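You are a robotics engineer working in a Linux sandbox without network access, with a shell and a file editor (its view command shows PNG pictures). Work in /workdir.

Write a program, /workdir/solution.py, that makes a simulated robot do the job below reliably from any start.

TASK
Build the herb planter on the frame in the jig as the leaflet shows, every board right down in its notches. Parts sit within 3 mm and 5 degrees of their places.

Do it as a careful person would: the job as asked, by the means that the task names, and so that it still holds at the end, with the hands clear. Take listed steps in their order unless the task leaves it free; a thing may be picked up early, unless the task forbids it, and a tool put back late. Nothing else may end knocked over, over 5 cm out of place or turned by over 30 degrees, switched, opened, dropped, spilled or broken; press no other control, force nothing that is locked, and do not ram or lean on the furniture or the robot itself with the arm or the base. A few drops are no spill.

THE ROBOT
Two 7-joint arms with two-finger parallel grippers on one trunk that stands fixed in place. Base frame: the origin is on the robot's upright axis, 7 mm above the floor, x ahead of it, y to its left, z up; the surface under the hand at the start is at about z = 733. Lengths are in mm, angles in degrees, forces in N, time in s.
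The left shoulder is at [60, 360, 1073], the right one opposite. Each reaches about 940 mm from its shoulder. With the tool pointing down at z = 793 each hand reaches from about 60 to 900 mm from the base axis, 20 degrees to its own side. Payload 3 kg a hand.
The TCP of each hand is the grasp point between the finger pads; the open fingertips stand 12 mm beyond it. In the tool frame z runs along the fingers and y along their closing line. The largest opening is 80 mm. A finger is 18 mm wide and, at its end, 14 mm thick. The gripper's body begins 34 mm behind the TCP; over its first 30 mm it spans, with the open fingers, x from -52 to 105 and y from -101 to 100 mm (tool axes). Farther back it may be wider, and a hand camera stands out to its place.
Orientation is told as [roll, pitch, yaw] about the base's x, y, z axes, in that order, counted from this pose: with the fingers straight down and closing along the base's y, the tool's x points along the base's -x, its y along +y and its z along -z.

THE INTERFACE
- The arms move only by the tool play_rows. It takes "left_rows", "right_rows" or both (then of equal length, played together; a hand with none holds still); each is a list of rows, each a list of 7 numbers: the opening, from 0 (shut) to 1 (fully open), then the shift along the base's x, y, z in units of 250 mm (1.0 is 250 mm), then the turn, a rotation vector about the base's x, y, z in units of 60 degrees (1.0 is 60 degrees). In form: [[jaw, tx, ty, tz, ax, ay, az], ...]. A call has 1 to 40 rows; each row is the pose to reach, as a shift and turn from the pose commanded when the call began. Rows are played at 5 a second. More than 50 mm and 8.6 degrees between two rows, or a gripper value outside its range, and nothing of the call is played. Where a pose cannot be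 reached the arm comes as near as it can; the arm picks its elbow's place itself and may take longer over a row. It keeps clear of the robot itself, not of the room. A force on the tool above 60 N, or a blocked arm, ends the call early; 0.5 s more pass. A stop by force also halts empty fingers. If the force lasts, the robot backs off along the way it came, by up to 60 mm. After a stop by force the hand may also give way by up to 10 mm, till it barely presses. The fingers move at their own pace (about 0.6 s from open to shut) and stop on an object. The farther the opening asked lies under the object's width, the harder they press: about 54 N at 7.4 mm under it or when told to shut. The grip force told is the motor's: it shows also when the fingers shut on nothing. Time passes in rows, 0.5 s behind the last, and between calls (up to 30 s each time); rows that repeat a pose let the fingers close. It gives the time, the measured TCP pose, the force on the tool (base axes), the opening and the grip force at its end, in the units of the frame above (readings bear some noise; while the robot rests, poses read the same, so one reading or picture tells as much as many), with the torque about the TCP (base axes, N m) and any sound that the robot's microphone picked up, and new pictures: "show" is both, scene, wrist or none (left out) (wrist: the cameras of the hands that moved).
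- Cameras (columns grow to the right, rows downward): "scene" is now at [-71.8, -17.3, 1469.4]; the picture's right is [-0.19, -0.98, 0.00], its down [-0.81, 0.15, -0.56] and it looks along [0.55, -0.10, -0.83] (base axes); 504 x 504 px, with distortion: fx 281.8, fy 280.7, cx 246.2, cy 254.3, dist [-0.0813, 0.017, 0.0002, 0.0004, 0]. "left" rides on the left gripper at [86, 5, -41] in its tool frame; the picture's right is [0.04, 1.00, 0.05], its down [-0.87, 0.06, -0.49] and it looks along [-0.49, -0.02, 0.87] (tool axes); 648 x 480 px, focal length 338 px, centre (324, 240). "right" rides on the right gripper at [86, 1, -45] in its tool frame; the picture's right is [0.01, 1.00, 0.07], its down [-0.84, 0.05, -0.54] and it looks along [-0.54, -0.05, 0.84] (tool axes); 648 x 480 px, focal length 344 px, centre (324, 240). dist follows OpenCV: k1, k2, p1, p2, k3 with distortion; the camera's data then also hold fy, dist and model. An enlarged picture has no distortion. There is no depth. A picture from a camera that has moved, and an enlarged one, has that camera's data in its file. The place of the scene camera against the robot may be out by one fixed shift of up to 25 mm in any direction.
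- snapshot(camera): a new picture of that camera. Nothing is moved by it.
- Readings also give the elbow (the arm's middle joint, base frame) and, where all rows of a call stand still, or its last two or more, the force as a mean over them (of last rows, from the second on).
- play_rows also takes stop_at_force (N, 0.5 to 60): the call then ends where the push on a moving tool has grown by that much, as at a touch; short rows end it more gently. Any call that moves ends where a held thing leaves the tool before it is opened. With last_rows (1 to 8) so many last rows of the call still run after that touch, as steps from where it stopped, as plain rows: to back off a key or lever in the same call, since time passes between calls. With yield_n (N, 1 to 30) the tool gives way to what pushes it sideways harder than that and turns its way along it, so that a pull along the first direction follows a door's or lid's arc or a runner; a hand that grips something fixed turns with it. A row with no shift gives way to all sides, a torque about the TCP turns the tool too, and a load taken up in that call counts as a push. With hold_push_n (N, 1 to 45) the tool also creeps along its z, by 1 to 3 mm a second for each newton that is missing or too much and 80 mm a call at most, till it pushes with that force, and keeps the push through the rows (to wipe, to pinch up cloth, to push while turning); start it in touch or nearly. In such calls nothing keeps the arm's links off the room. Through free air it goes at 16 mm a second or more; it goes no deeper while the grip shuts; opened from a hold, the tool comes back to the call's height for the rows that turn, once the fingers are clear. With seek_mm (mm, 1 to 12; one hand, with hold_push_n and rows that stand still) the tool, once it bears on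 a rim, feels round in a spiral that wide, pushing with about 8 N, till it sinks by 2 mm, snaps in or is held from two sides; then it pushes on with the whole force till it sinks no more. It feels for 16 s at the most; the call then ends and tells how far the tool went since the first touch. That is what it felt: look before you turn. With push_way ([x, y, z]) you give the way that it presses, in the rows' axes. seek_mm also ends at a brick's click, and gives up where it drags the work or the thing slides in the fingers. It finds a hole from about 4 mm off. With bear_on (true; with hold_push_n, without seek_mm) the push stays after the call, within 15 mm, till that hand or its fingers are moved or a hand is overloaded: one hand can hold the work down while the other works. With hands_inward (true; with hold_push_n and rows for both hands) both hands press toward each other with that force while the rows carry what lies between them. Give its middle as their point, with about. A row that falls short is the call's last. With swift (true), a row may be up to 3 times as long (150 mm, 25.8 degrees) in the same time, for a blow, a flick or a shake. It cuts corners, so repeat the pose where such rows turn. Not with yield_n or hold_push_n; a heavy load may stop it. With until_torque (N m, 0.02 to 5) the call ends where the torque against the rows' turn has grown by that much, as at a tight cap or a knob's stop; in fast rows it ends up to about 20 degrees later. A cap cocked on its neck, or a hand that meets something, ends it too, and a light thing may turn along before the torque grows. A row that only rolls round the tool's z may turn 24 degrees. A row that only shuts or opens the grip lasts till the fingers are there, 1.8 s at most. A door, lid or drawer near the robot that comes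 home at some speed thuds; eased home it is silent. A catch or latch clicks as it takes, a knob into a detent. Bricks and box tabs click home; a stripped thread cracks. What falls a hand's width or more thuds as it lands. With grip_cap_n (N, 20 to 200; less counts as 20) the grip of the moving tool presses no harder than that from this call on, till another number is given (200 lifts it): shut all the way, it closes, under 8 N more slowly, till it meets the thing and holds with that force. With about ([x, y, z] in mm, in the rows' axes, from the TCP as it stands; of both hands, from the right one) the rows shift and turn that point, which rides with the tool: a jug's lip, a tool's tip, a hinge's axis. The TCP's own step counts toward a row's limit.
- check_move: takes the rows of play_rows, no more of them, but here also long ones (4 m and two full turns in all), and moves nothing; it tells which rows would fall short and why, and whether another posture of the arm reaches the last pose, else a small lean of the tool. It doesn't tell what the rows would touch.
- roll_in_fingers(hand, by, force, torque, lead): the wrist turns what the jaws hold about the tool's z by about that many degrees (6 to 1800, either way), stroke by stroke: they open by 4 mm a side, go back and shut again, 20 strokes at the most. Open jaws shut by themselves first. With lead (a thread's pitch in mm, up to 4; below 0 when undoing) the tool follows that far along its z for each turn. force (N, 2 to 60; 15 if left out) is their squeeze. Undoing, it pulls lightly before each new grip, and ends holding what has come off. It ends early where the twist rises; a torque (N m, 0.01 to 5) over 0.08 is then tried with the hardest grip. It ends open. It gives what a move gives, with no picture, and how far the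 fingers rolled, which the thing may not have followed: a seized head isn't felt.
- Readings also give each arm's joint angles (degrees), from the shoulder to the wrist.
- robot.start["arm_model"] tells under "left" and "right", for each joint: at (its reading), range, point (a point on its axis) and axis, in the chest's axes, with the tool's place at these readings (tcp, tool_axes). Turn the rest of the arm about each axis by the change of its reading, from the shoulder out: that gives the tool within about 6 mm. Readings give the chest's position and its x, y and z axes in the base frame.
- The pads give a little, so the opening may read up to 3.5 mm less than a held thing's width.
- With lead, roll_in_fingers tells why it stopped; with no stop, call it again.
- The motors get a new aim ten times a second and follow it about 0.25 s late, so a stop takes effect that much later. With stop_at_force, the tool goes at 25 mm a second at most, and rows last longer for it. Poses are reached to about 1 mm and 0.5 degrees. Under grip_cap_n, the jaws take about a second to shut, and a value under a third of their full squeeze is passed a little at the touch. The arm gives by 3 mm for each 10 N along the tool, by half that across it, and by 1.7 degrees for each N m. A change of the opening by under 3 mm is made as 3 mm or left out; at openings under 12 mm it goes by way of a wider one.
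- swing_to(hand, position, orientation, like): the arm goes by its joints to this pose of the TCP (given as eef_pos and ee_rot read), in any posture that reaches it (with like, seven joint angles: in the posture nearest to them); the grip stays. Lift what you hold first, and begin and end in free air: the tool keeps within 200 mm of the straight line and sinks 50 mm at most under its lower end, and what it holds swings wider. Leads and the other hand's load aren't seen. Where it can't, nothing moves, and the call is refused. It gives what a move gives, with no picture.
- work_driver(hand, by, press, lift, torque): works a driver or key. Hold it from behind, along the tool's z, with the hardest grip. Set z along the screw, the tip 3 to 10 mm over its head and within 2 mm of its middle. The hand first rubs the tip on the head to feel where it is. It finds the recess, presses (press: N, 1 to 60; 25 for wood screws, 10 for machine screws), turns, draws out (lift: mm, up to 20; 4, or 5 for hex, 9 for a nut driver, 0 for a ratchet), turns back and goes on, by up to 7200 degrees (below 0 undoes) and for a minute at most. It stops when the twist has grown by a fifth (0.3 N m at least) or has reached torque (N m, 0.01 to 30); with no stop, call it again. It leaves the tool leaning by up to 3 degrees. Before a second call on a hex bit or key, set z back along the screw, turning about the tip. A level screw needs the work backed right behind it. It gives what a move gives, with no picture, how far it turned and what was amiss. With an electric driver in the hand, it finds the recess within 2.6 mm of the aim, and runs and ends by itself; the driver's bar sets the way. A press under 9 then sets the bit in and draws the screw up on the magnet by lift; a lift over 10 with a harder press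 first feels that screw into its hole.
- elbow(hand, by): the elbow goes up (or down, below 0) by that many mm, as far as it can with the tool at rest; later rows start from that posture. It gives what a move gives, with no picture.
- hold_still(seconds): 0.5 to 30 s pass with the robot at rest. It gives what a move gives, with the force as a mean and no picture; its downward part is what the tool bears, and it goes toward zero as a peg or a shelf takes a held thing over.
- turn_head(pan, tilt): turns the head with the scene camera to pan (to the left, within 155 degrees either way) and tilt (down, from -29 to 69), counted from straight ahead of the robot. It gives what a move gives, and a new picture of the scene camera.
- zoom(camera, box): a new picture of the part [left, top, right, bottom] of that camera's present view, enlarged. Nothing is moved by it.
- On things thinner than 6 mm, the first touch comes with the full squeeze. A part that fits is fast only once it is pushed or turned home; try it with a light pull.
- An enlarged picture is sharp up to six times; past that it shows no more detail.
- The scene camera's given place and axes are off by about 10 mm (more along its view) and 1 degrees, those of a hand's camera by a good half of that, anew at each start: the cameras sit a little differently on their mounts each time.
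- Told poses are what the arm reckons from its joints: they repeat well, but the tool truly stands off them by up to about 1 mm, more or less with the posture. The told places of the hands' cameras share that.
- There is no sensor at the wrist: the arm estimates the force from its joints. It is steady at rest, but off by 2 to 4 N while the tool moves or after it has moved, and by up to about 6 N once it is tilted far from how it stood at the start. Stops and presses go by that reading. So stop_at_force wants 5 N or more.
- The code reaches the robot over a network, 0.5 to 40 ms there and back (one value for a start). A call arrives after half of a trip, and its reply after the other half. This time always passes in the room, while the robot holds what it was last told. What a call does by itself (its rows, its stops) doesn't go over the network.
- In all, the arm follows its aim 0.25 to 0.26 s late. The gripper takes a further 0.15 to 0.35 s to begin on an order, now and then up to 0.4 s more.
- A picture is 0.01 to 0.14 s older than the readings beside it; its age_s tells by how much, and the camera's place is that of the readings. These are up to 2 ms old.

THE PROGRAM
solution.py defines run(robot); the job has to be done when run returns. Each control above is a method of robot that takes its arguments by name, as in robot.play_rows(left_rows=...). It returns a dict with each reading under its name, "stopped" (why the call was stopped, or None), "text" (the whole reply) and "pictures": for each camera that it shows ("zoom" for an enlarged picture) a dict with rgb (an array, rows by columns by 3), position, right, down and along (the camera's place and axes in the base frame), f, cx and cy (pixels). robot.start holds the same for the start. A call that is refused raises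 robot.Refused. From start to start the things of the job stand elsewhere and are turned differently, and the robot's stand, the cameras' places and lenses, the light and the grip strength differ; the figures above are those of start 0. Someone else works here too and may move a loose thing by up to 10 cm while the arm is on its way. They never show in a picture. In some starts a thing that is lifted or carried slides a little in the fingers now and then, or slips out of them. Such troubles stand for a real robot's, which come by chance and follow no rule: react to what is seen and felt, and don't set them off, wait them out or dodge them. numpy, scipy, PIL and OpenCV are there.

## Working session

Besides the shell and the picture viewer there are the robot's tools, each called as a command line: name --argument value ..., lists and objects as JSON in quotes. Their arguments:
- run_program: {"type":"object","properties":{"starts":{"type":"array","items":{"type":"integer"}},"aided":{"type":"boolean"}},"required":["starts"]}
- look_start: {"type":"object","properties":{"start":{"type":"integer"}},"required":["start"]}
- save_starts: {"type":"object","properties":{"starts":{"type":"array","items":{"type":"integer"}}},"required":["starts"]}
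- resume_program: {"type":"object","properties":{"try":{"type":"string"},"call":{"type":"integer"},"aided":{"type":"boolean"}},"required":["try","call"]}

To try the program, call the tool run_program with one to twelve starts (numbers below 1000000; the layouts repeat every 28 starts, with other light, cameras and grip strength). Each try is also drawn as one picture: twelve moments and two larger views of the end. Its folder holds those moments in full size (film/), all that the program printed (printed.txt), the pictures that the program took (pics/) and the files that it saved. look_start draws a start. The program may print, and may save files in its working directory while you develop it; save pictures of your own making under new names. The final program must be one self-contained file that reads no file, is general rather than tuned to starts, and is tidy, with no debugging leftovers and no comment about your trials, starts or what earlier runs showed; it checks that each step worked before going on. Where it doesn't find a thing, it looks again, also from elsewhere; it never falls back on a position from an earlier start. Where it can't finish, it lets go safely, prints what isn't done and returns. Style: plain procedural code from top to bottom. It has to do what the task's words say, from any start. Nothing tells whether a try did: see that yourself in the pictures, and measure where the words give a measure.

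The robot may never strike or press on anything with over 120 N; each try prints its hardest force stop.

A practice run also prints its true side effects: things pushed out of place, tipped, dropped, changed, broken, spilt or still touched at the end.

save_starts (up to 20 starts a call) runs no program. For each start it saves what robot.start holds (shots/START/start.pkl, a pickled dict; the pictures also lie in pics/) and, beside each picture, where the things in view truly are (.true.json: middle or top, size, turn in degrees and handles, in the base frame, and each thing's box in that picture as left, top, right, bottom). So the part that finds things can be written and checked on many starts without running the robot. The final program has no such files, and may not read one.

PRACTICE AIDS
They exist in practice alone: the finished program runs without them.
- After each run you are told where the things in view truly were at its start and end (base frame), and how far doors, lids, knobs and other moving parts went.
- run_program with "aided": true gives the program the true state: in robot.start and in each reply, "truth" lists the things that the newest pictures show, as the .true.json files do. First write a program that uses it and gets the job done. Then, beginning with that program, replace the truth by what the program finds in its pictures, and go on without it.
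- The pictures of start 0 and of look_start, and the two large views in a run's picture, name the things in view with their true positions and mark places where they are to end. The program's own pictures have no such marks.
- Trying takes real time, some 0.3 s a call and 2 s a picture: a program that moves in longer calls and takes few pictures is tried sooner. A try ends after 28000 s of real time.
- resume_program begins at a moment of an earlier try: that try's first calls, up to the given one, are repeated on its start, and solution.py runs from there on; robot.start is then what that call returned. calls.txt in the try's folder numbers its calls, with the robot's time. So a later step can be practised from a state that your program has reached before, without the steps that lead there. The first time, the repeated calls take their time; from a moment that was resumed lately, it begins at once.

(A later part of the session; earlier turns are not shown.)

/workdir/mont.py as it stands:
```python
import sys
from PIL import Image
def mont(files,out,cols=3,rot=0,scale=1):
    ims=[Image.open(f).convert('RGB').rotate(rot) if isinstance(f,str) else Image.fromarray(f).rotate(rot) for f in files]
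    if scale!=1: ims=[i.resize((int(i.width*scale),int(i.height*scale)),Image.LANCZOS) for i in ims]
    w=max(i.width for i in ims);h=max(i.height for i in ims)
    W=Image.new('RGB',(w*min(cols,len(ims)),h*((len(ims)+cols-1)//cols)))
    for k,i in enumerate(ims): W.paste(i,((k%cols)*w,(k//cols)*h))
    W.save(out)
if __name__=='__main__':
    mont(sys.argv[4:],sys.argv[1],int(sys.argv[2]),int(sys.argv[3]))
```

```bash
cd /workdir && cat src/f_find.py src/g_survey.py
```

```text
# ---------------------------------------------------------------- finding things on the bench

CELL = 2.0
GRID = np.stack(np.meshgrid(np.arange(150, 1250, CELL), np.arange(-1100, 1100, CELL)), axis=-1)
LEAFLET_LEAN = 29.0
POSTURES = [(kind, roll) for kind in ("slat", "long", "short", "strip", "cap") for roll in (0, 90)] + [("strip", -90)]


def cells(points):
    return (np.asarray(points)[..., :2] - GRID[0, 0]) / CELL


def around(item, x0, x1, y0, y1):
    """The map's cells within these bounds in the item's own axes."""
    local = (GRID - item.pose[:2, 3]) @ item.pose[:2, :2]
    return np.all((local > (x0, y0)) & (local < (x1, y1)), axis=2)


def carve(views, measure, height):
    """A map of the least that any view shows of a measure at this height: tall things leave only their footprint."""
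    points = np.dstack([GRID, np.full(GRID.shape[:2], world.bench + height)])
    least = np.full(GRID.shape[:2], np.nan, np.float32)
    for view in views:
        image = np.where(finger_mask(view), np.nan, measure(view)).astype(np.float32)
        least = np.fmin(least, sample(image, project(view, points)[0], np.nan))
    return least


def wood_map(views):
    """1 on wood, -1 on the bare bench, 0 where it is neither or unseen."""
    return np.clip(np.nan_to_num(carve(views, woodness, 11.5) / 0.09), -1, 1)


def erase(wood, item):
    outline = cv2.convexHull(cells(corners(solid(item), 2.0)).reshape(-1, 2).round().astype(np.int32))
    cv2.fillConvexPoly(wood, outline, -1.0)


def blobs(mask, width):
    """The places of the mask's patches that are at least this wide, largest first."""
    disc = cv2.getStructuringElement(cv2.MORPH_ELLIPSE, (int(width / CELL) | 1,) * 2)
    labels, _ = ndimage.label(cv2.morphologyEx(np.uint8(mask), cv2.MORPH_OPEN, disc))
    patches = [GRID[box][labels[box] == n + 1] for n, box in enumerate(ndimage.find_objects(labels))]
    return sorted(patches, key=len, reverse=True)


def best_rectangles(wood, blob, sizes):
    """For each size the (score, x, y, yaw) on the blob with most wood inside and least around; 2 is perfect."""
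    middle = cells((blob.min(axis=0) + blob.max(axis=0)) / 2)
    radius = int(np.linalg.norm(cells(blob) - middle, axis=1).max() + 25)
    own = np.zeros_like(wood)
    own[tuple(cells(blob).round().astype(int).T[::-1])] = 1
    best = [(-9.0, 0, 0, 0)] * len(sizes)
    for yaw in np.arange(0, 180, 2.0):
        to_map = (shift(*middle) @ turn(z=yaw) @ shift(-radius, -radius))[:2, [0, 1, 3]]
        patch, inside = (cv2.warpAffine(image, to_map, (2 * radius,) * 2, flags=cv2.WARP_INVERSE_MAP | cv2.INTER_LINEAR)
                         for image in (wood, own))
        for n, size in enumerate(sizes):
            inner = (np.array(size) / CELL).astype(int) | 1
            core, whole = (cv2.boxFilter(patch, -1, tuple(map(int, k)), normalize=False) for k in (inner, inner + 6))
            score = core / inner.prod() - (whole - core) / ((inner + 6).prod() - inner.prod()) - 9 * (inside < 0.5)
            _, top, _, spot = cv2.minMaxLoc(score)
            best[n] = max(best[n], (top, *(to_map @ (*spot, 1) * CELL + GRID[0, 0]), yaw))
    return best


def best_views(views, pose, count):
    """The views nearest to a pose among those that have it in the picture."""
    def badness(view):
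        outside = np.abs(project(view, pose[:3, 3])[0] - view.centre) > view.centre
        return apart(view.told, pose)[0] + 300 * outside.any()
    return sorted(views, key=badness)[:count]


def fit_on_bench(item, views, blockers, span=8.0):
    free = np.array([1, 1, 0, 0, 0, 0.5] if up_axis(item) == 2 else [1, 0, 1, 0, 0.5, 0])
    return fit(search(item, views, blockers, free * span), views, blockers, free * 5 + 0.02)


def ranked(guesses, views, blockers):
    """The guesses fitted to the views, the likeliest first."""
    views = best_views(views, guesses[0].pose, 6)
    return sorted((fit_on_bench(guess, views, blockers) for guess in guesses), key=lambda guess: -guess.evidence)


def find_parts(views, wood, known):
    """The loose parts that explain the wood in the map, apart from the known things."""
    wood, choices, tried = wood.copy(), [], set()
    for item in known:
        erase(wood, item)
    sizes = [2 * world.shapes[kind].half[[0, 2 if roll else 1]] for kind, roll in POSTURES]
    while fresh := [b for b in blobs(wood > 0.6, 6) if 150 < len(b) < 15000 and b.tobytes() not in tried]:
        for blob in fresh:
            tried.add(blob.tobytes())
            matches = zip(POSTURES, best_rectangles(wood, blob, sizes))
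            guesses = [on_bench(kind, *place, roll) for (kind, roll), (score, *place) in matches if score > 0.75]
            if guesses and (guesses := ranked(guesses, views, solid(*known, *(c[0] for c in choices))))[0].score > 0.35:
                choices.append(guesses[:4])
                erase(wood, guesses[0])
    for guesses in choices:
        guesses[:] = ranked(guesses, views, solid(*known, *(c[0] for c in choices if c is not guesses)))
    return [guesses[0] for guesses in choices if guesses[0].score > 0.5]


def find_jig(views, wood):
    """The jig and the frame in it; the long parts' length gives the kit's size beforehand."""
    outlines = [sorted(cv2.minAreaRect(np.float32(blob))[1]) for blob in blobs(wood > 0.6, 6)]
    lengths = [length - CELL for width, length in outlines if width < 50 and 200 < length < 280]
    if not lengths:
        return []
    set_scale(np.median(lengths) / 240)
    frames = []
    for blob in blobs(cv2.blur(wood, (9, 9)) > 0.3, 120):
        score, x, y, yaw = best_rectangles(wood, blob, [2 * world.shapes["jig"].half[:2]])[0]
        for offset in itertools.product((-14, 0, 14), repeat=2) if score > 0.8 else ():
            frame = thing("frame", shift(x, y, world.bench) @ turn(z=yaw - 180) @ shift(*offset))
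            frames.append(fit_on_bench(frame, best_views(views, shift(x, y, world.bench), 4), solid()))
    frame = max(frames, key=lambda guess: guess.score, default=None)
    return [thing("jig", frame.pose), frame] if frame and frame.score > 0.35 else []


def find_leaflet(views, jig):
    """The white card that leans back behind the jig, found by its foot on the bench."""
    def darkness(view):
        blue, wood = view.smooth[..., 2], woodness(view)
        return np.median(blue[wood < np.percentile(wood, 25)]) / (blue + 1)

    white = (carve(views, darkness, 2) < 0.7) & (np.abs(carve(views, woodness, 2) - 0.03) < 0.08)
    for card in blobs(white & around(jig, -480, 480, 120, 440), 10)[:1]:
        front = np.array([(card[card[:, 1] == y, 0].min(), y) for y in np.unique(card[:, 1])])
        lines = [np.polyfit(*front[[a, b]].T[::-1], 1) for a, b in itertools.combinations(range(0, len(front), 7), 2)]
        foot = max((front[np.abs(np.polyval(line, front[:, 1]) - front[:, 0]) < 4] for line in lines), key=len, default=[])
        if len(foot) * CELL > 150:
            line = np.polyfit(foot[:, 1], foot[:, 0], 1)
            y, side = (foot[0, 1] + foot[-1, 1]) / 2, np.linalg.norm(foot[-1] - foot[0]) / 2 + 4
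            world.shapes["leaflet"] = make_shape([block(-side, side, 0, 60, 0, 400)], (0, 0, 0), 1.0)
            yaw = -90 - np.degrees(np.arctan(line[0]))
            return [thing("leaflet", shift(np.polyval(line, y), y, world.bench + 2) @ turn(z=yaw) @ turn(x=-LEAFLET_LEAN))]
    return []


# ---------------------------------------------------------------- surveying the bench

def park(hand):
    """Takes the hand up and back to its own side, out of the other one's way."""
    home = shift(330, 400 * SIDE[hand], 1070) @ turn(z=-60 * SIDE[hand]) @ DOWN
    if apart(home, world.aim[hand])[0] > 10:
        move(hand, at_height(world.aim[hand], max(world.aim[hand][2, 3], 1020)), home)


def look_from(hand, x, y, turned):
    """A view with the camera high over (x, y), or as near to that as the arm reaches."""
    goal = shift(x, y, 1110) @ turned @ DOWN @ shift(*-world.bracket[hand][:3, 3])
    while stretch(hand, goal) > 690:
        goal = shift(*0.015 * (shoulder(hand) - goal[:3, 3])[:2]) @ goal
    move(hand, goal)
    return snap(hand)


def sweep(stations):
    """Views of the bench at these y: out along its near half, back along its far half."""
    views = []
    for hand in HANDS:
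        park(hand)
    for hand, side in SIDE.items():
        ys = sorted((y for y in stations if y * side > 0), key=abs)
        near = [(470, y, turn(x=side * (10 if n % 2 else -10)) @ turn(y=25)) for n, y in enumerate(ys)]
        across = [(610, y, turn(z=-90 * side) @ turn(y=10)) for y in ys]
        far = [(760, y, turn(z=-side * min(180, 218 - abs(y) / 11)) @ turn(y=36)) for y in reversed(ys)]
        world.jaw[hand] = 80.0
        views += [look_from(hand, *place) for place in near + across[-1:] + far + across[:-1][:1]]
        park(hand)
    return views


def stations_near(y):
    return [station for station in range(-770, 771, 140) if abs(station - y) < 520]


def list_loose_parts(views):
    """Notes the loose parts in the views, no more of a kind than are still needed, and the bare bench."""
    wood = np.where(around(world.jig, -660, 660, -395, 420), wood_map(views), 0)
    parts = sorted(find_parts(views, wood, world.fixed + world.built), key=lambda part: -part.score)
    world.loose = []
    for kind, count in KIT.items():
        world.loose += of_kind(kind, parts)[:count - len(of_kind(kind, world.built))]
    for part in world.loose:
        erase(wood, part)
    world.bare = cv2.distanceTransform(cv2.medianBlur(np.uint8(wood < -0.3), 9), cv2.DIST_L2, 5) * CELL
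    world.just_surveyed = True
    note('loose',[len(of_kind(k,world.loose)) for k in KIT],np.sort([p.score for p in world.loose])[:3]) #DBG


def first_survey():
    """Calibrates the cameras and finds the bench, the jig, the leaflet and the parts."""
    middle = range(-350, 351, 140)
    views = sweep(middle)
    for further in ([], [-490, -280, -140, 140, 280]):
        views += sweep(further)
        calibrate(views)
        balance_colours(views)
        if found := find_jig(views, wood_map(views)):
            break
    else:
        raise GiveUp("the jig was not found")
    world.jig, world.frame = found
    views += sweep(set(stations_near(world.jig.pose[1, 3])) - set(middle))
    world.fixed = found + find_leaflet(views, world.jig)
    list_loose_parts(views)
    adjust(views, found + world.loose)


def survey_again():
    list_loose_parts(sweep(stations_near(world.jig.pose[1, 3])))


def surprising(view, part):
    """Whether the view shows, around the part, wood where none is known or bare bench where a part should be."""
    rows, columns = np.mgrid[3:view.rgb.shape[0]:6, 3:view.rgb.shape[1]:6]
    eye = camera(view)[:3, 3]
    ways = rays(view, np.column_stack([columns.ravel(), rows.ravel()])) @ camera(view)[:3, :3].T
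    points = eye + ways * (world.bench - eye[2]) / np.minimum(ways[:, 2:], -0.05)
    grown, shrunk = solid(*world.fixed, *world.built, *world.loose), solid(*world.loose)
    grown[:, 4] += 2.5
    shrunk[:, 4] -= 1.5
    wood = woodness(view)[rows, columns].ravel()
    wrong = (wood > 0.12) & ~hidden(eye, points, grown) | (wood < -0.03) & hidden(eye, points, shrunk)
    wrong &= np.all(np.abs(apply(inverse(level_pose(part)), points)[:, :2]) < (half(part)[0] + 40, 110), axis=1)
    return ndimage.binary_opening(wrong.reshape(rows.shape) & ~finger_mask(view)[rows, columns], np.ones((4, 4))).sum() > 40
```

```bash
cd /workdir && cat src/h_plan.py src/j_job.py src/z_dev.py
```

```text
# ---------------------------------------------------------------- planning

def of_kind(kind, items):
    return [item for item in items if item.kind == kind]


def without(part, items):
    return [item for item in items if item is not part]


def planter_seats():
    """The places of all parts, in the leaflet's order."""
    places = [("slat", x, 0, 28.6, 90) for x in (-60, 0, 60)]
    for course in range(6):
        z = 28.7 + COURSE * course
        places += [("short", side * END_X, 0, z, 90) if course % 2 else ("long", 0, side * WALL_Y, z, 0) for side in (1, -1)]
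    for kind, z in (("strip", 28.7 + 5.5 * COURSE), ("cap", 28.7 + 5.5 * COURSE + 17.5)):
        places += [(kind, 0, side * WALL_Y, z, 0) for side in (1, -1)]
    return [thing(kind, world.frame.pose @ shift(*np.multiply(place, world.scale)) @ turn(z=yaw))
            for kind, *place, yaw in places]


def obstacles(*items):
    """The bench, the fixed things, what is built, and these items."""
    bench = boxes_from((0, 1500, -1500, 1500, world.bench - 100, world.bench))
    return np.concatenate([bench, solid(*world.fixed, *world.built, *items)])


def hand_is_clear(tool, jaw, boxes, margin=0.0):
    room = gaps(placed(hand_boxes(jaw), tool), boxes, margin + 5) - margin
    return room[:8].min() > 1.2 and room[8:].min() > 4


def free_opening(tool, width, boxes):
    """The widest useful opening round a part of this width at which the hand touches nothing, or None."""
    if not hand_is_clear(tool, width + 3, boxes):
        return None
    return next(width + extra for extra in (16, 10, 6, 3) if hand_is_clear(tool, width + 2 * extra - 3, boxes))


@functools.cache
def grasps(kind, on_side):
    """Ways to take such a part from above, best first; tool is the tool's pose against the part's level pose."""
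    shape = world.shapes[kind]
    length, across, height = shape.half[[0, 2, 1] if on_side else [0, 1, 2]]
    own = placed(shape.boxes, turn(x=90 * on_side))
    gaps_in_rim = {"long": [END_X], "short": [WALL_Y], "strip": [END_X, 55]}.get(kind, []) if on_side else []
    offsets = [*np.arange(0, length - 16, 11.5 * world.scale), length - 9]
    offsets = [o for o in offsets if all(abs(o - at * world.scale) > 14 for at in gaps_in_rim)]
    deepest = min(18.0, 2 * height - 2.5)
    depths = [deepest] + [depth * world.scale - 1.5 for depth in (10.8, 7.3, 5.7) if depth < deepest]
    best_offset, best_pitch = (23, 20) if length > 100 else (0, 10) if length > 60 else (0, 0)
    found = []
    for offset, pitch, roll, depth in itertools.product({*offsets, *np.negative(offsets)}, range(-20, 41, 10),
                                                        (0, -6, 6, -11, 11), depths):
        tool = turn(x=roll) @ turn(y=pitch) @ DOWN
        tips = corners(placed(finger_boxes(2 * across + 6), tool))[..., 2].min(axis=1)[[0, 4]]
        tool = shift(-offset + 6 * np.sin(np.radians(pitch)), 0, height - depth - tips.min()) @ tool
        hold = depth - np.ptp(tips) - 6 * abs(np.sin(np.radians(pitch)))
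        if hold > 2 and gaps(placed(hand_boxes(80)[8:], tool), own).min() > 5:
            cost = abs(offset - best_offset) / 30 + abs(pitch - best_pitch) / 15 + abs(roll) / 3 + 20 / hold
            found += [SimpleNamespace(tool=turn(z=yaw) @ tool, width=2 * across, cost=cost, hold=hold, square=not roll,
                                      central=abs(offset) < 0.5 * length) for yaw in (0, 180)]
    return sorted(found, key=lambda grasp: grasp.cost)


def way_into_seat(hand, grip, seat, spare=0.0):
    """The seat's pose, turned as the hand can best serve it with the part at grip in the tool frame; or None."""
    boxes = obstacles(*world.loose)
    ways = [(pose, pose @ inverse(grip)) for pose in (seat.pose @ turned for turned in symmetries(seat.kind))]
    ways = [(pose, tool) for pose, tool in ways if tool[2, 2] < -0.7 and in_reach(hand, shift(z=-spare) @ tool)
            and hand_is_clear(shift(z=-spare) @ tool, 2 * half(seat)[1] + 2 * spare, boxes, -1)]
    return min(ways, key=lambda way: strain(hand, way[1]), default=[None])[0]


def way_to_hand_over(giver, kind, grip):
    """The giver's pose, the part's pose and the taker's grasps for turning the part up between the hands; or None."""
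    taker = OTHER[giver]
    station = shift(460, 0, world.bench + 190) @ turn(x=-45 * SIDE[taker])
    for turned in symmetries(kind):
        tool = station @ turned @ inverse(grip)
        if tool[2, 2] < -0.3 and in_reach(giver, tool):
            boxes = placed(hand_boxes(2 * world.shapes[kind].half[2] + 12), tool)
            for grasp in grasps(kind, False):
                taking = station @ grasp.tool
                if (grasp.square and grasp.hold > 8 and in_reach(taker, taking)
                        and hand_is_clear(taking, grasp.width + 16, boxes, HAND_GAP)):
                    yield tool, station, grasp


def open_grasps(part, others, limit=np.inf):
    """The grasps of the part that a hand reaches without touching anything, as (grasp, hand, tool, opening)."""
    boxes, level = obstacles(*others), level_pose(part)
    hands = [hand for hand in HANDS if np.linalg.norm(part.pose[:3, 3] - shoulder(hand)) < 1080]
    for grasp, hand in itertools.product(grasps(part.kind, up_axis(part) == 1), hands):
        if grasp.cost > limit:
            return
        tool = level @ grasp.tool
        if in_reach(hand, tool) and (jaw := free_opening(tool, grasp.width, boxes)):
            yield grasp, hand, tool, jaw


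def plan_pick(part, seat=None):
    """The best grasp of the part, preferring one that serves its next step; or None."""
    best = None
    for grasp, hand, tool, jaw in open_grasps(part, without(part, world.loose)):
        if best and grasp.cost >= best.cost:
            break
        grip = inverse(tool) @ part.pose
        cost = grasp.cost + 6 / (jaw - grasp.width) + strain(hand, tool)
        if best and cost >= best.cost:
            continue
        if right_way_up(part):
            serves = not seat or (grasp.square and grasp.central and way_into_seat(hand, grip, seat, 2.0) is not None)
        else:
            serves = grasp.square and grasp.hold > 6 and any(way_to_hand_over(hand, part.kind, grip))
        cost += 0 if serves else 4
        if (not best or cost < best.cost) and (strain(hand, tool) < 1 or can_move(hand, tool)):
            best = SimpleNamespace(hand=hand, part=part, grasp=grasp, grip=grip, jaw=jaw, cost=cost, serves=serves)
    return best


def plan_slide(part, limit):
    """Hand, tool pose and shift for sliding the part under the fingertips to where a grasp costs under limit."""
    others = without(part, world.loose)
    boxes, level = obstacles(*others), level_pose(part)
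    length, height = half(part)[[0, up_axis(part)]]
    usual = grasps(part.kind, up_axis(part) == 1)[0]
    touches = []
    for hand, along, pitch, yaw in itertools.product(HANDS, (0, -0.4, 0.4, -0.75, 0.75), (15, 28, 40), range(0, 181, 15)):
        spot = apply(level, (along * length, 0, height))
        out = spot - shoulder(hand)
        tool = (shift(*spot) @ turn(z=np.degrees(np.arctan2(out[1], out[0])) - yaw * SIDE[hand]) @ turn(y=pitch)
                @ shift(-9, 0, 12) @ DOWN)
        if in_reach(hand, tool) and hand_is_clear(tool, 0, boxes, 2):
            touches.append((strain(hand, tool) + 0.5 * abs(along), hand, tool))
    for _, hand, tool in sorted(touches, key=lambda touch: touch[0])[:3]:
        pulls = []
        for angle in np.radians(range(0, 360, 15)):
            for distance in range(10, 161, 10):
                pull = shift(distance * np.cos(angle), distance * np.sin(angle))
                if not (gaps(placed(solid(part), pull), boxes[1:]).min() > 2 and in_reach(hand, pull @ tool)
                        and hand_is_clear(pull @ tool, 0, boxes)):
                    break
                room = gaps(placed(hand_boxes(usual.width + 12), pull @ level @ usual.tool), boxes[1:])
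                too_far = max(stretch(hand, shift(*(pull @ level)[:3, 3]) @ DOWN) - 680, 0)
                pulls.append((too_far - min(room[8:].min(), 15) - 8 * min(room[:8].min(), 3) + 0.1 * distance, pull))
        for _, pull in sorted(pulls, key=lambda pull: pull[0])[:3]:
            if any(open_grasps(thing(part.kind, pull @ part.pose), others, limit)):
                return hand, tool, pull
    return None


def free_spot(hand, next_hand):
    """The tool pose that sets the held part down on open bench that the next hand reaches; or None."""
    part = thing(world.held[hand].kind, DOWN @ world.held[hand].pose)
    lying = inverse(part.pose) @ level_pose(part)
    boxes = obstacles(*world.loose)
    keep_off = placed(boxes_from((-235, 235, -175, 900, 0, 100)), world.jig.pose)
    spots = apply(world.jig.pose, [(x, y, 0) for x in range(-560, 561, 20) for y in range(-350, 100, 20)])
    spots = [spot for spot in spots if all(280 < np.linalg.norm((spot - shoulder(h))[:2]) < 740 for h in (hand, next_hand))]
    spots.sort(key=lambda spot: np.hypot(spot[0] - 430, spot[1] - 420 * SIDE[hand] * (hand == next_hand)))
    for room, spot, yaw in itertools.product((36, 22), spots, (90, 0, 30, 60, 120, 150)):
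        place = shift(*spot) @ shift(z=half(part)[up_axis(part)]) @ turn(z=heading(world.jig.pose) + yaw)
        body = solid(thing(part.kind, place @ inverse(lying)))
        outline = corners(body).reshape(-1, 3)
        if (sample(world.bare, cells(outline)).min() > room and apply(inverse(world.jig.pose), outline)[:, 1].min() > -365
                and gaps(body, keep_off).min() > 0 and gaps(body, boxes[1:], 50).min() > room):
            tools = [place @ turn(z=flip) @ inverse(world.held[hand].pose @ lying) for flip in (0, 180)]
            tools = [tool for tool in tools if tool[2, 2] < -0.5 and in_reach(hand, tool) and hand_is_clear(tool, 60, boxes, -3)]
            if tools and strain(hand, best := min(tools, key=lambda tool: strain(hand, tool))) < 1:
                return best
    return None


# ---------------------------------------------------------------- the job

def bring(plan, seat=None):
    """Takes the part, turns it up if need be, and puts it into the seat, or else down nearer; tells if it is in."""
    pick(plan)
    hand = plan.hand
    if plan.serves and not right_way_up(plan.part):
        hand = hand_over(hand)
    if seat and plan.serves and abs(inverse(world.held[hand].pose)[0, 3]) < 55 and put_in(hand, seat):
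        check_seated(hand, seat)
        return True
    next_hand = hand if not seat else "left" if seat.pose[1, 3] > 0 else "right"
    if free_spot(hand, next_hand) is not None:
        set_down(hand, next_hand)
    else:
        set_down(hand, hand)
        free_up(min(world.loose, key=lambda part: np.hypot(part.pose[0, 3] - 420, part.pose[1, 3])))
    return False


def free_up(part):
    """Brings out a part that is hard to get at, or else takes its nearest neighbour away."""
    plan = plan_pick(part)
    cost = plan.grasp.cost if plan else np.inf
    if cost > AWKWARD + 2 and (stroke := plan_slide(part, cost - 2)):
        slide(part, *stroke)
    elif plan:
        bring(plan)
    else:
        neighbours = sorted(without(part, world.loose), key=lambda other: gaps(solid(other), solid(part), 200).min())
        if not (plan := next(filter(None, map(plan_pick, neighbours[:4])), None)):
            raise Setback(f"a {NAMES[part.kind]} cannot be reached")
        bring(plan)


def advance(seat):
    """Does the next thing that filling the seat takes; tells whether it is filled."""
    parts = of_kind(seat.kind, world.loose)
    if not parts:
        raise Setback(f"no {NAMES[seat.kind]} was found")
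    plans = filter(None, (plan_pick(part, seat) for part in parts))
    plan = min(plans, key=lambda plan: plan.cost + apart(plan.part.pose, world.jig.pose)[0] / 25, default=None)
    shut_in = [part for part in without(plan and plan.part, world.loose) if not any(open_grasps(part, [seat], AWKWARD))]
    if plan and not shut_in:
        return bring(plan, seat)
    free_up(min(shut_in or parts, key=lambda part: part.pose[0, 3]))
    return False


def clear_hands():
    """Sets down what is still held, and parks both hands."""
    for hand in sorted(HANDS, key=lambda hand: bool(world.held[hand])):
        if world.held[hand] and opening(hand) > 5:
            set_down(hand, hand)
        world.held[hand] = None
        park(hand)


def fill(seat):
    for _ in range(10):
        checkpoint() #DBG
        try:
            if advance(seat):
                return
        except Setback as setback:
            print("Looking again:", setback)
            note('SETBACK',setback) #DBG
            clear_hands()
            survey_again()
    raise GiveUp(f"a {NAMES[seat.kind]} could not be fitted")


def run(robot):
    world.robot, world.reply = robot, robot.start
    world.aim = {hand: tool_pose(hand) for hand in HANDS}
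    world.jaw = {hand: 80.0 for hand in HANDS}
    world.held = {hand: None for hand in HANDS}
    world.bracket = {hand: inverse(tool_pose(hand)) @ told_camera(robot.start["pictures"][hand]) for hand in HANDS}
    world.mount, world.mount_doubt = {hand: np.eye(4) for hand in HANDS}, 9.0
    world.grey, world.shapes, world.built = {}, {}, []
    try:
        first_survey()
        build()
        print("The planter is built.")
    except GiveUp as reason:
        print(f"Not done: {reason}; {sum(KIT.values()) - len(world.built)} parts are not fitted.")
    clear_hands()


def build():
    for seat in planter_seats()[len(world.built):]:
        if seat.kind == "cap":
            seat.pose = at_height(world.built[-2].pose, seat.pose[2, 3])
        fill(seat)


# ================= dev harness
import pickle, time, copy, traceback, os
np.set_printoptions(precision=2,suppress=True,linewidth=200)
class _Proxy:
    def __init__(s,r): s._r=r; s.n=0; s.start=r.start; s.Refused=r.Refused; s.truth=r.start.get('truth'); s.t=0
    def __getattr__(s,name):
        f=getattr(s._r,name)
        def call(**k):
            s.n+=1
            r=f(**k)
            s.t=r.get('time',s.t)
            if r.get('truth'): s.truth=r['truth']
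            if name=='play_rows' and (r.get('sound') or 'heard' in r['text'] or 'sound' in r['text']): note('SOUND',[l for l in r['text'].split('\n') if 'sound' in l or 'heard' in l])
            if name=='play_rows' and r['stopped'] and 'stop_at_force' not in k: note('STOP',r['stopped'])
            return r
        return call
def note(*a):
    print(f"{world.robot.n:4d} {world.robot.t:6.1f}",*[round(float(x),2) if isinstance(x,(float,np.floating)) else x for x in a],file=_LOG,flush=True)
def _state():
    return {k:v for k,v in vars(world).items() if k not in('robot','reply','shapes','bare')}|{'leaflet_shape':world.shapes.get('leaflet')}
def _dump(x):
    with open('states.pkl','ab') as f: pickle.dump(x,f)
def checkpoint():
    note('--- checkpoint',len(world.built),'elbows',world.reply['left_elbow'],world.reply['right_elbow'])
    _dump(('cp',world.robot.n,_state(),cv2.imencode('.png',np.uint8(np.minimum(world.bare,60)))[1],{k:world.robot.start[k] for k in('arm_model','chest position')}))
    if len(world.built)>=STOP_AT or _SET[0]>MAX_SETBACKS: raise GiveUp('dev stop')
_snap=snap
def snap(hand):
    v=_snap(hand)
    _dump(('view',world.robot.n,_state(),{k:x for k,x in vars(v).items() if k not in('rgb','smooth')},world.robot.truth))
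    return v
_SET=[0]; _again=survey_again
def survey_again():
    _SET[0]+=1
    if _SET[0]<=MAX_SETBACKS: _again()
_run=run
def run(robot):
    global _LOG
    _LOG=open('log.txt','w')
    robot=_Proxy(robot)
    try:
        if RESUME:
            _,n,st,bare,start=pickle.loads(RESUME)
            robot.start=dict(robot.start)|start; robot.n=n
            world.shapes={'leaflet':st.pop('leaflet_shape')}; vars(world).update(st); set_scale(world.scale)
            world.bare=np.float32(cv2.imdecode(bare,0)); world.robot=robot; world.reply=robot.start
            if 'left_eef_pos' not in world.reply: world.reply=robot.hold_still(seconds=0.5)
            try: build()
            except GiveUp as e: print('gave up',e)
            clear_hands()
        else: _run(robot)
    except Exception:
        note(traceback.format_exc())
        print('CRASH')
    note('END',len(world.built))
    print(' '*3000)
```

```bash
cd /workdir && cat src/i_act.py; cat mk.py ed.py lg.sh rv.py
```

```text
# ---------------------------------------------------------------- handling

def held_part(hand):
    return thing(world.held[hand].kind, tool_pose(hand) @ world.held[hand].pose)


def go(hand, *goals, **options):
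    """A move through free air that has to arrive, with what the hand holds."""
    if not move(hand, *goals, **options) or (world.held[hand] and opening(hand) < 5):
        raise Setback(f"the {hand} hand was stopped: {world.reply['stopped'] or 'out of reach'}")


def feel(hand, goal, force=9.0, step=5.0):
    """A slow move that ends at a touch; gives how far short of the goal the tool is."""
    way = difference(goal, world.aim[hand])[0]
    move(hand, goal, step=step, stop_at_force=force)
    note('feel',np.concatenate(difference(tool_pose(hand),goal)),world.reply[hand+'_wrist_force'],world.reply['stopped']) #DBG
    return difference(goal, tool_pose(hand))[0] @ way / np.linalg.norm(way)


def rise(hand, by, step=12.0):
    go(hand, shift(z=by) @ world.aim[hand], step=step, settle=0)


def travel(hand, goal):
    """Up, across above all that is on the bench and clear of the leaflet, and down to the goal."""
    if not hand_is_clear(goal, world.jaw[hand], obstacles(*world.loose), -1):
        raise Setback("there is no room for the hand")
    if not world.held[OTHER[hand]]:
        park(OTHER[hand])
    way, spin = difference(goal, world.aim[hand])
    if np.linalg.norm(way[:2]) < 12 and np.linalg.norm(spin) < 5:
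        return go(hand, goal, step=20.0)
    top = corners(solid(world.frame, *world.built, *world.loose))[..., 2].max() + 35
    load = np.concatenate([hand_boxes(80), solid(*filter(None, [world.held[hand]]))])
    legs = []
    for pose in (world.aim[hand], goal):
        above = shift(z=max(top - corners(placed(load, pose))[..., 2].min(), 0)) @ pose
        behind = max((inverse(world.jig.pose) @ pose)[1, 3] - 70, 0)
        legs.append([above, shift(*-behind * world.jig.pose[:3, 1]) @ above])
    return go(hand, *legs[0], *legs[1][::-1], goal)


def confirm(hand, part):
    """Looks at the part again from close by, since it may have been moved."""
    view = snap(hand)
    seen = fit_on_bench(thing(part.kind, part.pose), [view], obstacles(*without(part, world.loose))[1:], 4.0)
    fresh, world.just_surveyed = world.just_surveyed, False
    note('confirm',part.kind,np.concatenate(difference(seen.pose,part.pose)),seen.score,surprising(view,part)) #DBG
    if seen.score < 0.35 or (not fresh and surprising(view, part)):
        raise Setback("things are not where they were")
    part.pose = seen.pose


def grip(hand, width):
    """Shuts the fingers; tells whether they hold something of this width."""
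    set_jaw(hand, 0)
    note('grip',opening(hand),width,world.reply[hand+'_gripper_force'],world.reply[hand+'_wrist_force']) #DBG
    return -4.5 < opening(hand) - width < 3.5


def let_go(hand, extra):
    set_jaw(hand, opening(hand) + extra)
    part, world.held[hand] = held_part(hand), None
    return part


def pick(plan):
    hand, part = plan.hand, plan.part
    note('PICK',hand,part.kind,up_axis(part),part.pose[:3,3],'grip',plan.grip[:3,3],'jaw',plan.jaw,'cost',plan.cost,plan.serves) #DBG
    world.jaw[hand] = plan.jaw
    travel(hand, shift(z=70) @ part.pose @ inverse(plan.grip))
    confirm(hand, part)
    tool = part.pose @ inverse(plan.grip)
    go(hand, shift(z=35) @ tool)
    if feel(hand, tool) > 2.5 or not grip(hand, plan.grasp.width):
        set_jaw(hand, plan.jaw)
        raise Setback("the part could not be gripped")
    world.held[hand] = thing(part.kind, plan.grip)
    world.loose = without(part, world.loose)
    rise(hand, 45)


def measure_grip(hand):
    """Finds how the part lies in the fingers now; gives the view."""
    view, held = snap(hand), world.held[hand]
    seen = thing(held.kind, view.tool @ held.pose)
    free = np.array([1, 0, 1, 0, 1, 0] if abs(held.pose[1, 1]) > 0.7 else [1, 1, 0, 0, 0, 1])
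    fit(seen, [view], solid(), 0.5 + 2 * free, reaches=(12, 8, 5, 4))
    note('in hand',np.concatenate(difference(inverse(view.tool@held.pose)@seen.pose,np.eye(4))),seen.score) #DBG
    held.pose = inverse(view.tool) @ seen.pose
    return view


def set_down(hand, next_hand):
    """Sets the held part down on open bench, trying another spot if something is in the way."""
    for _ in range(3):
        measure_grip(hand)
        if (tool := free_spot(hand, next_hand)) is None:
            break
        note('SET DOWN',tool[:3,3]) #DBG
        travel(hand, shift(z=55) @ tool)
        if feel(hand, shift(z=-2) @ tool) < 9:
            part = let_go(hand, 16)
            level = level_pose(part)
            foot = shift(*level[:2, 3], world.bench + half(part)[up_axis(part)]) @ turn(z=heading(level))
            world.loose.append(thing(part.kind, foot @ inverse(level) @ part.pose))
            return rise(hand, 45, step=20.0)
        world.bare[np.linalg.norm(GRID - tool[:2, 3], axis=2) < 60] = 0
        rise(hand, 45)
    raise GiveUp("there is no free room on the bench")


def hand_over(giver):
    """Passes a part that lay on its side to the other hand, which takes it by its upper edge."""
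    taker, kind = OTHER[giver], world.held[giver].kind
    tool, station, grasp = next(way_to_hand_over(giver, kind, world.held[giver].pose))
    note('HAND OVER',tool[:3,3],(station@grasp.tool)[:3,3],grasp.cost) #DBG
    travel(giver, tool)
    world.jaw[taker] = grasp.width + 16
    go(taker, station @ shift(z=70) @ grasp.tool)
    views = [measure_grip(giver), snap(taker)]
    part = thing(kind, min((held_part(giver).pose @ s for s in symmetries(kind)), key=lambda pose: apart(pose, station)[1]))
    fit(part, views[1:], placed(hand_boxes(opening(giver)), tool_pose(giver)), [2, 2, 2, 1, 1, 1], reaches=(10, 6, 4, 3))
    note('seen by taker',np.concatenate(difference(inverse(station)@part.pose,np.eye(4))),part.score) #DBG
    go(taker, part.pose @ shift(z=28) @ grasp.tool)
    if feel(taker, part.pose @ grasp.tool) > 3 or not grip(taker, grasp.width):
        set_jaw(taker, grasp.width + 16)
        go(taker, part.pose @ shift(z=70) @ grasp.tool)
        raise Setback("the part could not be handed over")
    world.held[taker] = thing(kind, inverse(grasp.tool))
    let_go(giver, 12)
    go(giver, world.aim[giver] @ shift(z=-90), step=20.0)
    park(giver)
    return taker


def slide(part, hand, tool, pull):
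    """Presses lightly on the part with the shut fingers and draws it over the bench."""
    note('SLIDE',hand,part.kind,tool[:3,3],tool[:3,2],pull[:3,3]) #DBG
    world.jaw[hand] = 0.0
    against_part = inverse(part.pose) @ tool
    travel(hand, shift(z=60) @ tool)
    confirm(hand, part)
    tool = part.pose @ against_part
    go(hand, shift(z=15) @ tool)
    feel(hand, shift(z=-5) @ tool, force=25.0, step=2.5)
    tool = at_height(tool, tool_pose(hand)[2, 3] - 3)
    play(hand, [tool] + waypoints(hand, tool, [pull @ tool], step=5.0), stop_at_force=25.0)
    note('slid',np.concatenate(difference(tool_pose(hand),pull@tool)),world.reply[hand+'_wrist_force'],world.reply['stopped']) #DBG
    part.pose = shift(*difference(tool_pose(hand), tool)[0][:2]) @ part.pose
    rise(hand, 60)
    confirm(hand, part)


def planter_offset(view, seat, blockers):
    """The shift from where the planter is known to be to where this view shows it."""
    world.shapes["planter"] = joined([world.frame, *world.built], seat.pose)
    seen = fit(thing("planter", seat.pose), [view], np.concatenate([solid(world.jig), blockers]),
               [1, 1, 1, 0.1, 0.1, 0.3], reaches=(7, 5, 3, 3))
    note('planter',np.concatenate(difference(inverse(seat.pose)@seen.pose,np.eye(4))),seen.score) #DBG
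    return seen.pose @ inverse(seat.pose)


def put_in(hand, seat):
    """Lowers the held part into the seat and lets go; tells whether it went down."""
    planter = solid(world.frame, *world.built)
    sink = corners(planter[gaps(planter, solid(seat)) < 5])[..., 2].max() - corners(solid(seat))[..., 2].min()
    for dx, dy in ((0, 0), (0, 0), (1.2, 0.6), (-1.2, -0.6)):
        for height in (sink + 45, sink + 12):
            if (place := way_into_seat(hand, world.held[hand].pose, seat)) is None:
                return False
            travel(hand, shift(z=height) @ place @ inverse(world.held[hand].pose))
            view = measure_grip(hand)
        place = planter_offset(view, seat, solid(held_part(hand))) @ place
        tool = place @ shift(dx, dy) @ inverse(world.held[hand].pose)
        note('hover',np.concatenate(difference(tool_pose(hand),world.aim[hand]))) #DBG
        go(hand, shift(z=sink + 4) @ tool, step=5.0)
        note('above',np.concatenate(difference(tool_pose(hand),shift(z=sink + 4) @ tool))) #DBG
        if feel(hand, shift(z=-3) @ tool, force=14.0, step=3.0) < 3 + min(4, sink / 2):
            let_go(hand, 7)
            rise(hand, 60)
            return True
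        rise(hand, sink)
    raise Setback("the part does not go down")


def check_seated(hand, seat):
    """Looks at the part just put in, from above and from the side; tells whether it is down in its place."""
    views = [snap(hand)]
    aside = 85 * seat.pose[:3, 1] * np.sign(seat.pose[:3, 1] @ (shoulder(hand) - seat.pose[:3, 3]))
    move(hand, shift(*aside) @ world.aim[hand])
    views.append(snap(hand))
    for view in views:
        back = inverse(planter_offset(view, seat, solid(seat)))
        view.told, view.tool = back @ view.told, back @ view.tool
    seen = fit(thing(seat.kind, seat.pose), views, obstacles()[1:], [2, 2, 2, 1, 2, 2], reaches=(7, 5, 3, 3))
    way, spin = difference(inverse(seat.pose) @ seen.pose, np.eye(4))
    note('SEATED',seat.kind,len(world.built),way,spin,seen.score) #DBG
    if seen.score < 0.35 or np.abs(way).max() > 2.5 or np.abs(spin).max() > 3:
        raise Setback("the part is not down in its place")
    world.built.append(thing(seat.kind, seat.pose @ shift(*way[:2]) @ turn(z=spin[2])))
# build solution.py: mk.py final | mk.py [stop=N] [set=N] [resume=DIR:CALL]
import sys,glob,pickle
a=dict(x.split('=') for x in sys.argv[1:] if '=' in x)
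src=''.join(open(f).read() for f in sorted(glob.glob('/workdir/src/[a-m]_*.py')))
def records(d):
    with open(d+'/states.pkl','rb') as f:
        while True:
            try: yield pickle.load(f)
            except EOFError: return
if __name__=='__main__':
    if 'final' in sys.argv:
        src=''.join(l for l in src.splitlines(True) if '#DBG' not in l)
    else:
        res=None
        if 'resume' in a:
            d,n=a['resume'].split(':'); res=pickle.dumps([r for r in records('/workdir/runs/'+d) if r[0]=='cp' and r[1]==int(n)][0])
        src+=open('/workdir/src/z_dev.py').read()+f"\nSTOP_AT={a.get('stop',99)}; MAX_SETBACKS={a.get('set',99)}; RESUME={res!r}\n"
    compile(src,'solution.py','exec'); open('/workdir/solution.py','w').write(src); print(len(src.splitlines()),'lines')
def sub(f,*pairs):
    import glob
    p=glob.glob(f'/workdir/src/{f}_*.py')[0]; s=open(p).read()
    for a,b in zip(pairs[::2],pairs[1::2]):
        assert s.count(a)==1,(f,a,s.count(a))
        s=s.replace(a,b)
    open(p,'w').write(s)
def func(f,name,new):
    import glob,re
    p=glob.glob(f'/workdir/src/{f}_*.py')[0]; s=open(p).read()
    m=re.search(r'^def '+name+r'\(.*?\n(?=\n\n\S|\n*\Z)',s,re.S|re.M); assert m,name
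    open(p,'w').write(s[:m.start()]+new.strip('\n')+'\n'+s[m.end():])
# short log
grep -v "in hand\|planter \|hover\|above\|checkpoint" runs/$1/log.txt | sed 's/stopped in row.*asked.*/STOPPED/; s/  */ /g' | cut -c1-150
# helpers to load the views of a run: from rv import *; R=runviews('010_start18'); v=use(R[call])
from dev import *
import mk,json
def runviews(d):
    d='/workdir/runs/'+d
    pics=[p for p in sorted(glob.glob(d+'/pics/*.png'),key=lambda p:int(p.split('/')[-1].split('_')[0])) if not p.split('/')[-1].startswith('000')]
    recs=[r for r in mk.records(d) if r[0]=='view']
    pics=pics[-len(recs):] if len(pics)>=len(recs) else pics
    return {r[1]:(r,p) for r,p in zip(recs,pics)}
def setworld(st):
    st=dict(st); ls=st.pop('leaflet_shape'); world.shapes={'leaflet':ls}; vars(world).update(st)
    if 'scale' in st: set_scale(world.scale)
def mkview(rp):
    r,p=rp; rgb=np.asarray(Image.open(p).convert('RGB'))
    return SimpleNamespace(rgb=rgb,smooth=cv2.GaussianBlur(np.float32(rgb),(0,0),0.8),truth=r[4],**r[3])
def use(rp):
    setworld(rp[0][2]); return mkview(rp)
def cps(d): return {r[1]:r for r in mk.records('/workdir/runs/'+d) if r[0]=='cp'}
def usecp(r):
    setworld(r[2]); world.bare=np.float32(cv2.imdecode(r[3],0)); world.robot=SimpleNamespace(start=r[4])
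def note(*a): print(*a)
if __name__=='__main__':
    R=runviews(sys.argv[1]); ims=[]
    for c in sys.argv[2:]:
        v=use(R[int(c)]); its=[*world.fixed[:2],*world.built,*world.loose]
        if world.held[v.hand]: its.append(thing(world.held[v.hand].kind,v.tool@world.held[v.hand].pose))
        k=2 if len(sys.argv)<4 else 1.25 if len(sys.argv)<7 else 0.85
        ims.append(draw(v,its,k))
    n=1 if len(ims)==1 else 2 if len(ims)<5 else 3
    while len(ims)%n: ims.append(ims[0]*0)
    Image.fromarray(np.vstack([np.hstack(ims[i:i+n]) for i in range(0,len(ims),n)])).save('/tmp/v.png')
```

```bash
cd /workdir && cat dev.py; ls runs; bash lg.sh 015_start0 | head -120
```

```text
import pickle,glob,numpy as np,cv2,time,sys
from mont import mont
from PIL import Image
_src=''.join(open(f).read() for f in sorted(glob.glob('/workdir/src/[a-m]_*.py')))
open('/tmp/lib_dev.py','w').write(_src)
exec(compile(_src,'/tmp/lib_dev.py','exec'))
np.set_printoptions(precision=2,suppress=True,linewidth=200)
def load(path):
    d,truth=pickle.load(open(path,'rb'))
    world.mount={h:np.eye(4) for h in HANDS}; world.mount_doubt=9.; world.grey={}; world.shapes={}
    world.robot=SimpleNamespace(start=d[0]['read'])
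    views=[]; world.reply=d[0]['read']; world.bracket={p['cam']:inverse(tool_pose(p['cam']))@told_camera(p) for p in d[1:3]}
    for p in d:
        if p['cam'] in HANDS and p['position'][1]<(520 if 'start10' in path else 400):
            views.append(make_view(p['cam'],p))
    return views,truth
def loadcal(d):
    import os
    views,truth=load(d+'/pics.pkl')
    if not os.path.exists(d+'/cal.pkl'):
        P=None; calibrate(views); balance_colours(views); z=world.bench
        pickle.dump((world.mount,world.grey,P,z),open(d+'/cal.pkl','wb'))
    world.mount,world.grey,P,world.bench=pickle.load(open(d+'/cal.pkl','rb')); world.mount_doubt=2.
    return views,truth,P
def draw(v,items,k=2,extra=None):
    im=cv2.resize(v.rgb,None,fx=k,fy=k,interpolation=cv2.INTER_CUBIC)
    for it in items:
        P,px,n=visible_edges(v,it,solid(*[o for o in items if o is not it]))
        for p in px: cv2.circle(im,tuple((((p+.5)*k-.5)*8).round().astype(int)),8,(0,255,255),-1,cv2.LINE_AA,3)
    return im[::-1,::-1].copy()
NAME={'floor slat':'slat','long notched board':'long','short notched board':'short','dowelled strip':'strip','dark cap rail':'cap'}

def sdir(s): return sorted(glob.glob(f'/workdir/runs/00[789]_start{s}'))[0]
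002_start0
003_start0
004_start0
005_start0
005_start10
005_start4
005_start7
007_start0
007_start10
007_start13
007_start17
007_start4
007_start7
008_start1
008_start2
008_start3
008_start5
008_start6
008_start8
008_start9
009_start11
009_start12
009_start14
009_start15
009_start16
009_start18
009_start19
010_start0
010_start18
011_start0
011_start1
011_start18
011_start2
012_start0
013_start0
014_start0
015_start0
015_start1
015_start18
015_start2
015_start3
015_start4
 56 73.2 loose [3, 6, 6, 2, 2] [0.7 0.73 0.73]
 56 73.2 SLIDE right cap [ 865.34 -258.88 763.6 ] [ 0.51 -0.39 -0.77] [-35.36 -35.36 0. ]
 59 92.8 confirm cap [-0.51 0.79 -0. 0. -0. 0.17] 0.82 False
 61 96.0 feel [ 0.77 0.69 5. 0.12 -0.22 -0.19] [0.0, -0.6, 8.8] None
 62 98.9 slid [ 1.42 1.24 3. -0.18 -0.36 0.18] [4.8, 0.0, 12.8] None
 63 100.7 SHORT [-2.8 -1.4 -7.8] [ 0.06 0.46 -0.09] [1.7, 51.8, 6.7, 84.3, -71.8, 32.6, -78.5] stretch 613.28 (array([-0.08, 40.4 ]), np.float64(57.67
 63 100.7 SETBACK the right hand was stopped: out of reach
 110 156.6 loose [3, 6, 6, 2, 2] [0.8 0.81 0.83]
 110 156.6 PICK right cap 2 [ 829.55 -294.49 740.18] grip [-24.28 1.45 13.83] jaw 41.67 cost 8.94 True
 112 171.3 confirm cap [ 0.67 -0.66 0. -0. 0. -0.02] 0.78 False
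 114 174.6 feel [ 0.4 -0.49 0.71 -0.02 -0.2 0.15] [0.5, -0.4, 1.6] None
 115 176.4 grip 30.9 31.67 53.7 [1.3, -0.5, 1.8]
 117 177.7 SET DOWN [ 354.4 -392.63 753.84]
 122 190.1 feel [ 0.6 0.43 3.16 -0.05 -0.07 0.2 ] [2.1, 1.9, -0.4] stopped in row 13 (right hand): the force on the tool passed its limit at 60 N (the
 124 192.6 PICK right slat 2 [ 802.38 -470.94 740.18] grip [ 0. 0. 14.24] jaw 58.23 cost 4.14 True
 127 199.6 confirm slat [ 0.05 -0.45 -0. 0. 0. -0.03] 0.77 False
 129 203.0 feel [ 0.27 -0.4 0.28 -0.08 0.12 -0.05] [1.0, -1.1, -1.3] None
 130 204.8 grip 41.1 42.23 54.1 [1.0, -1.0, -1.1]
 132 208.4 STOP stopped in row 9 (right hand): the held thing left the tool; the commanded pose is now the measured one
 132 208.4 SETBACK the right hand was stopped: stopped in row 9 (right hand): the held thing left the tool; the commanded pose is now the measured one
 133 211.8 END 0
```

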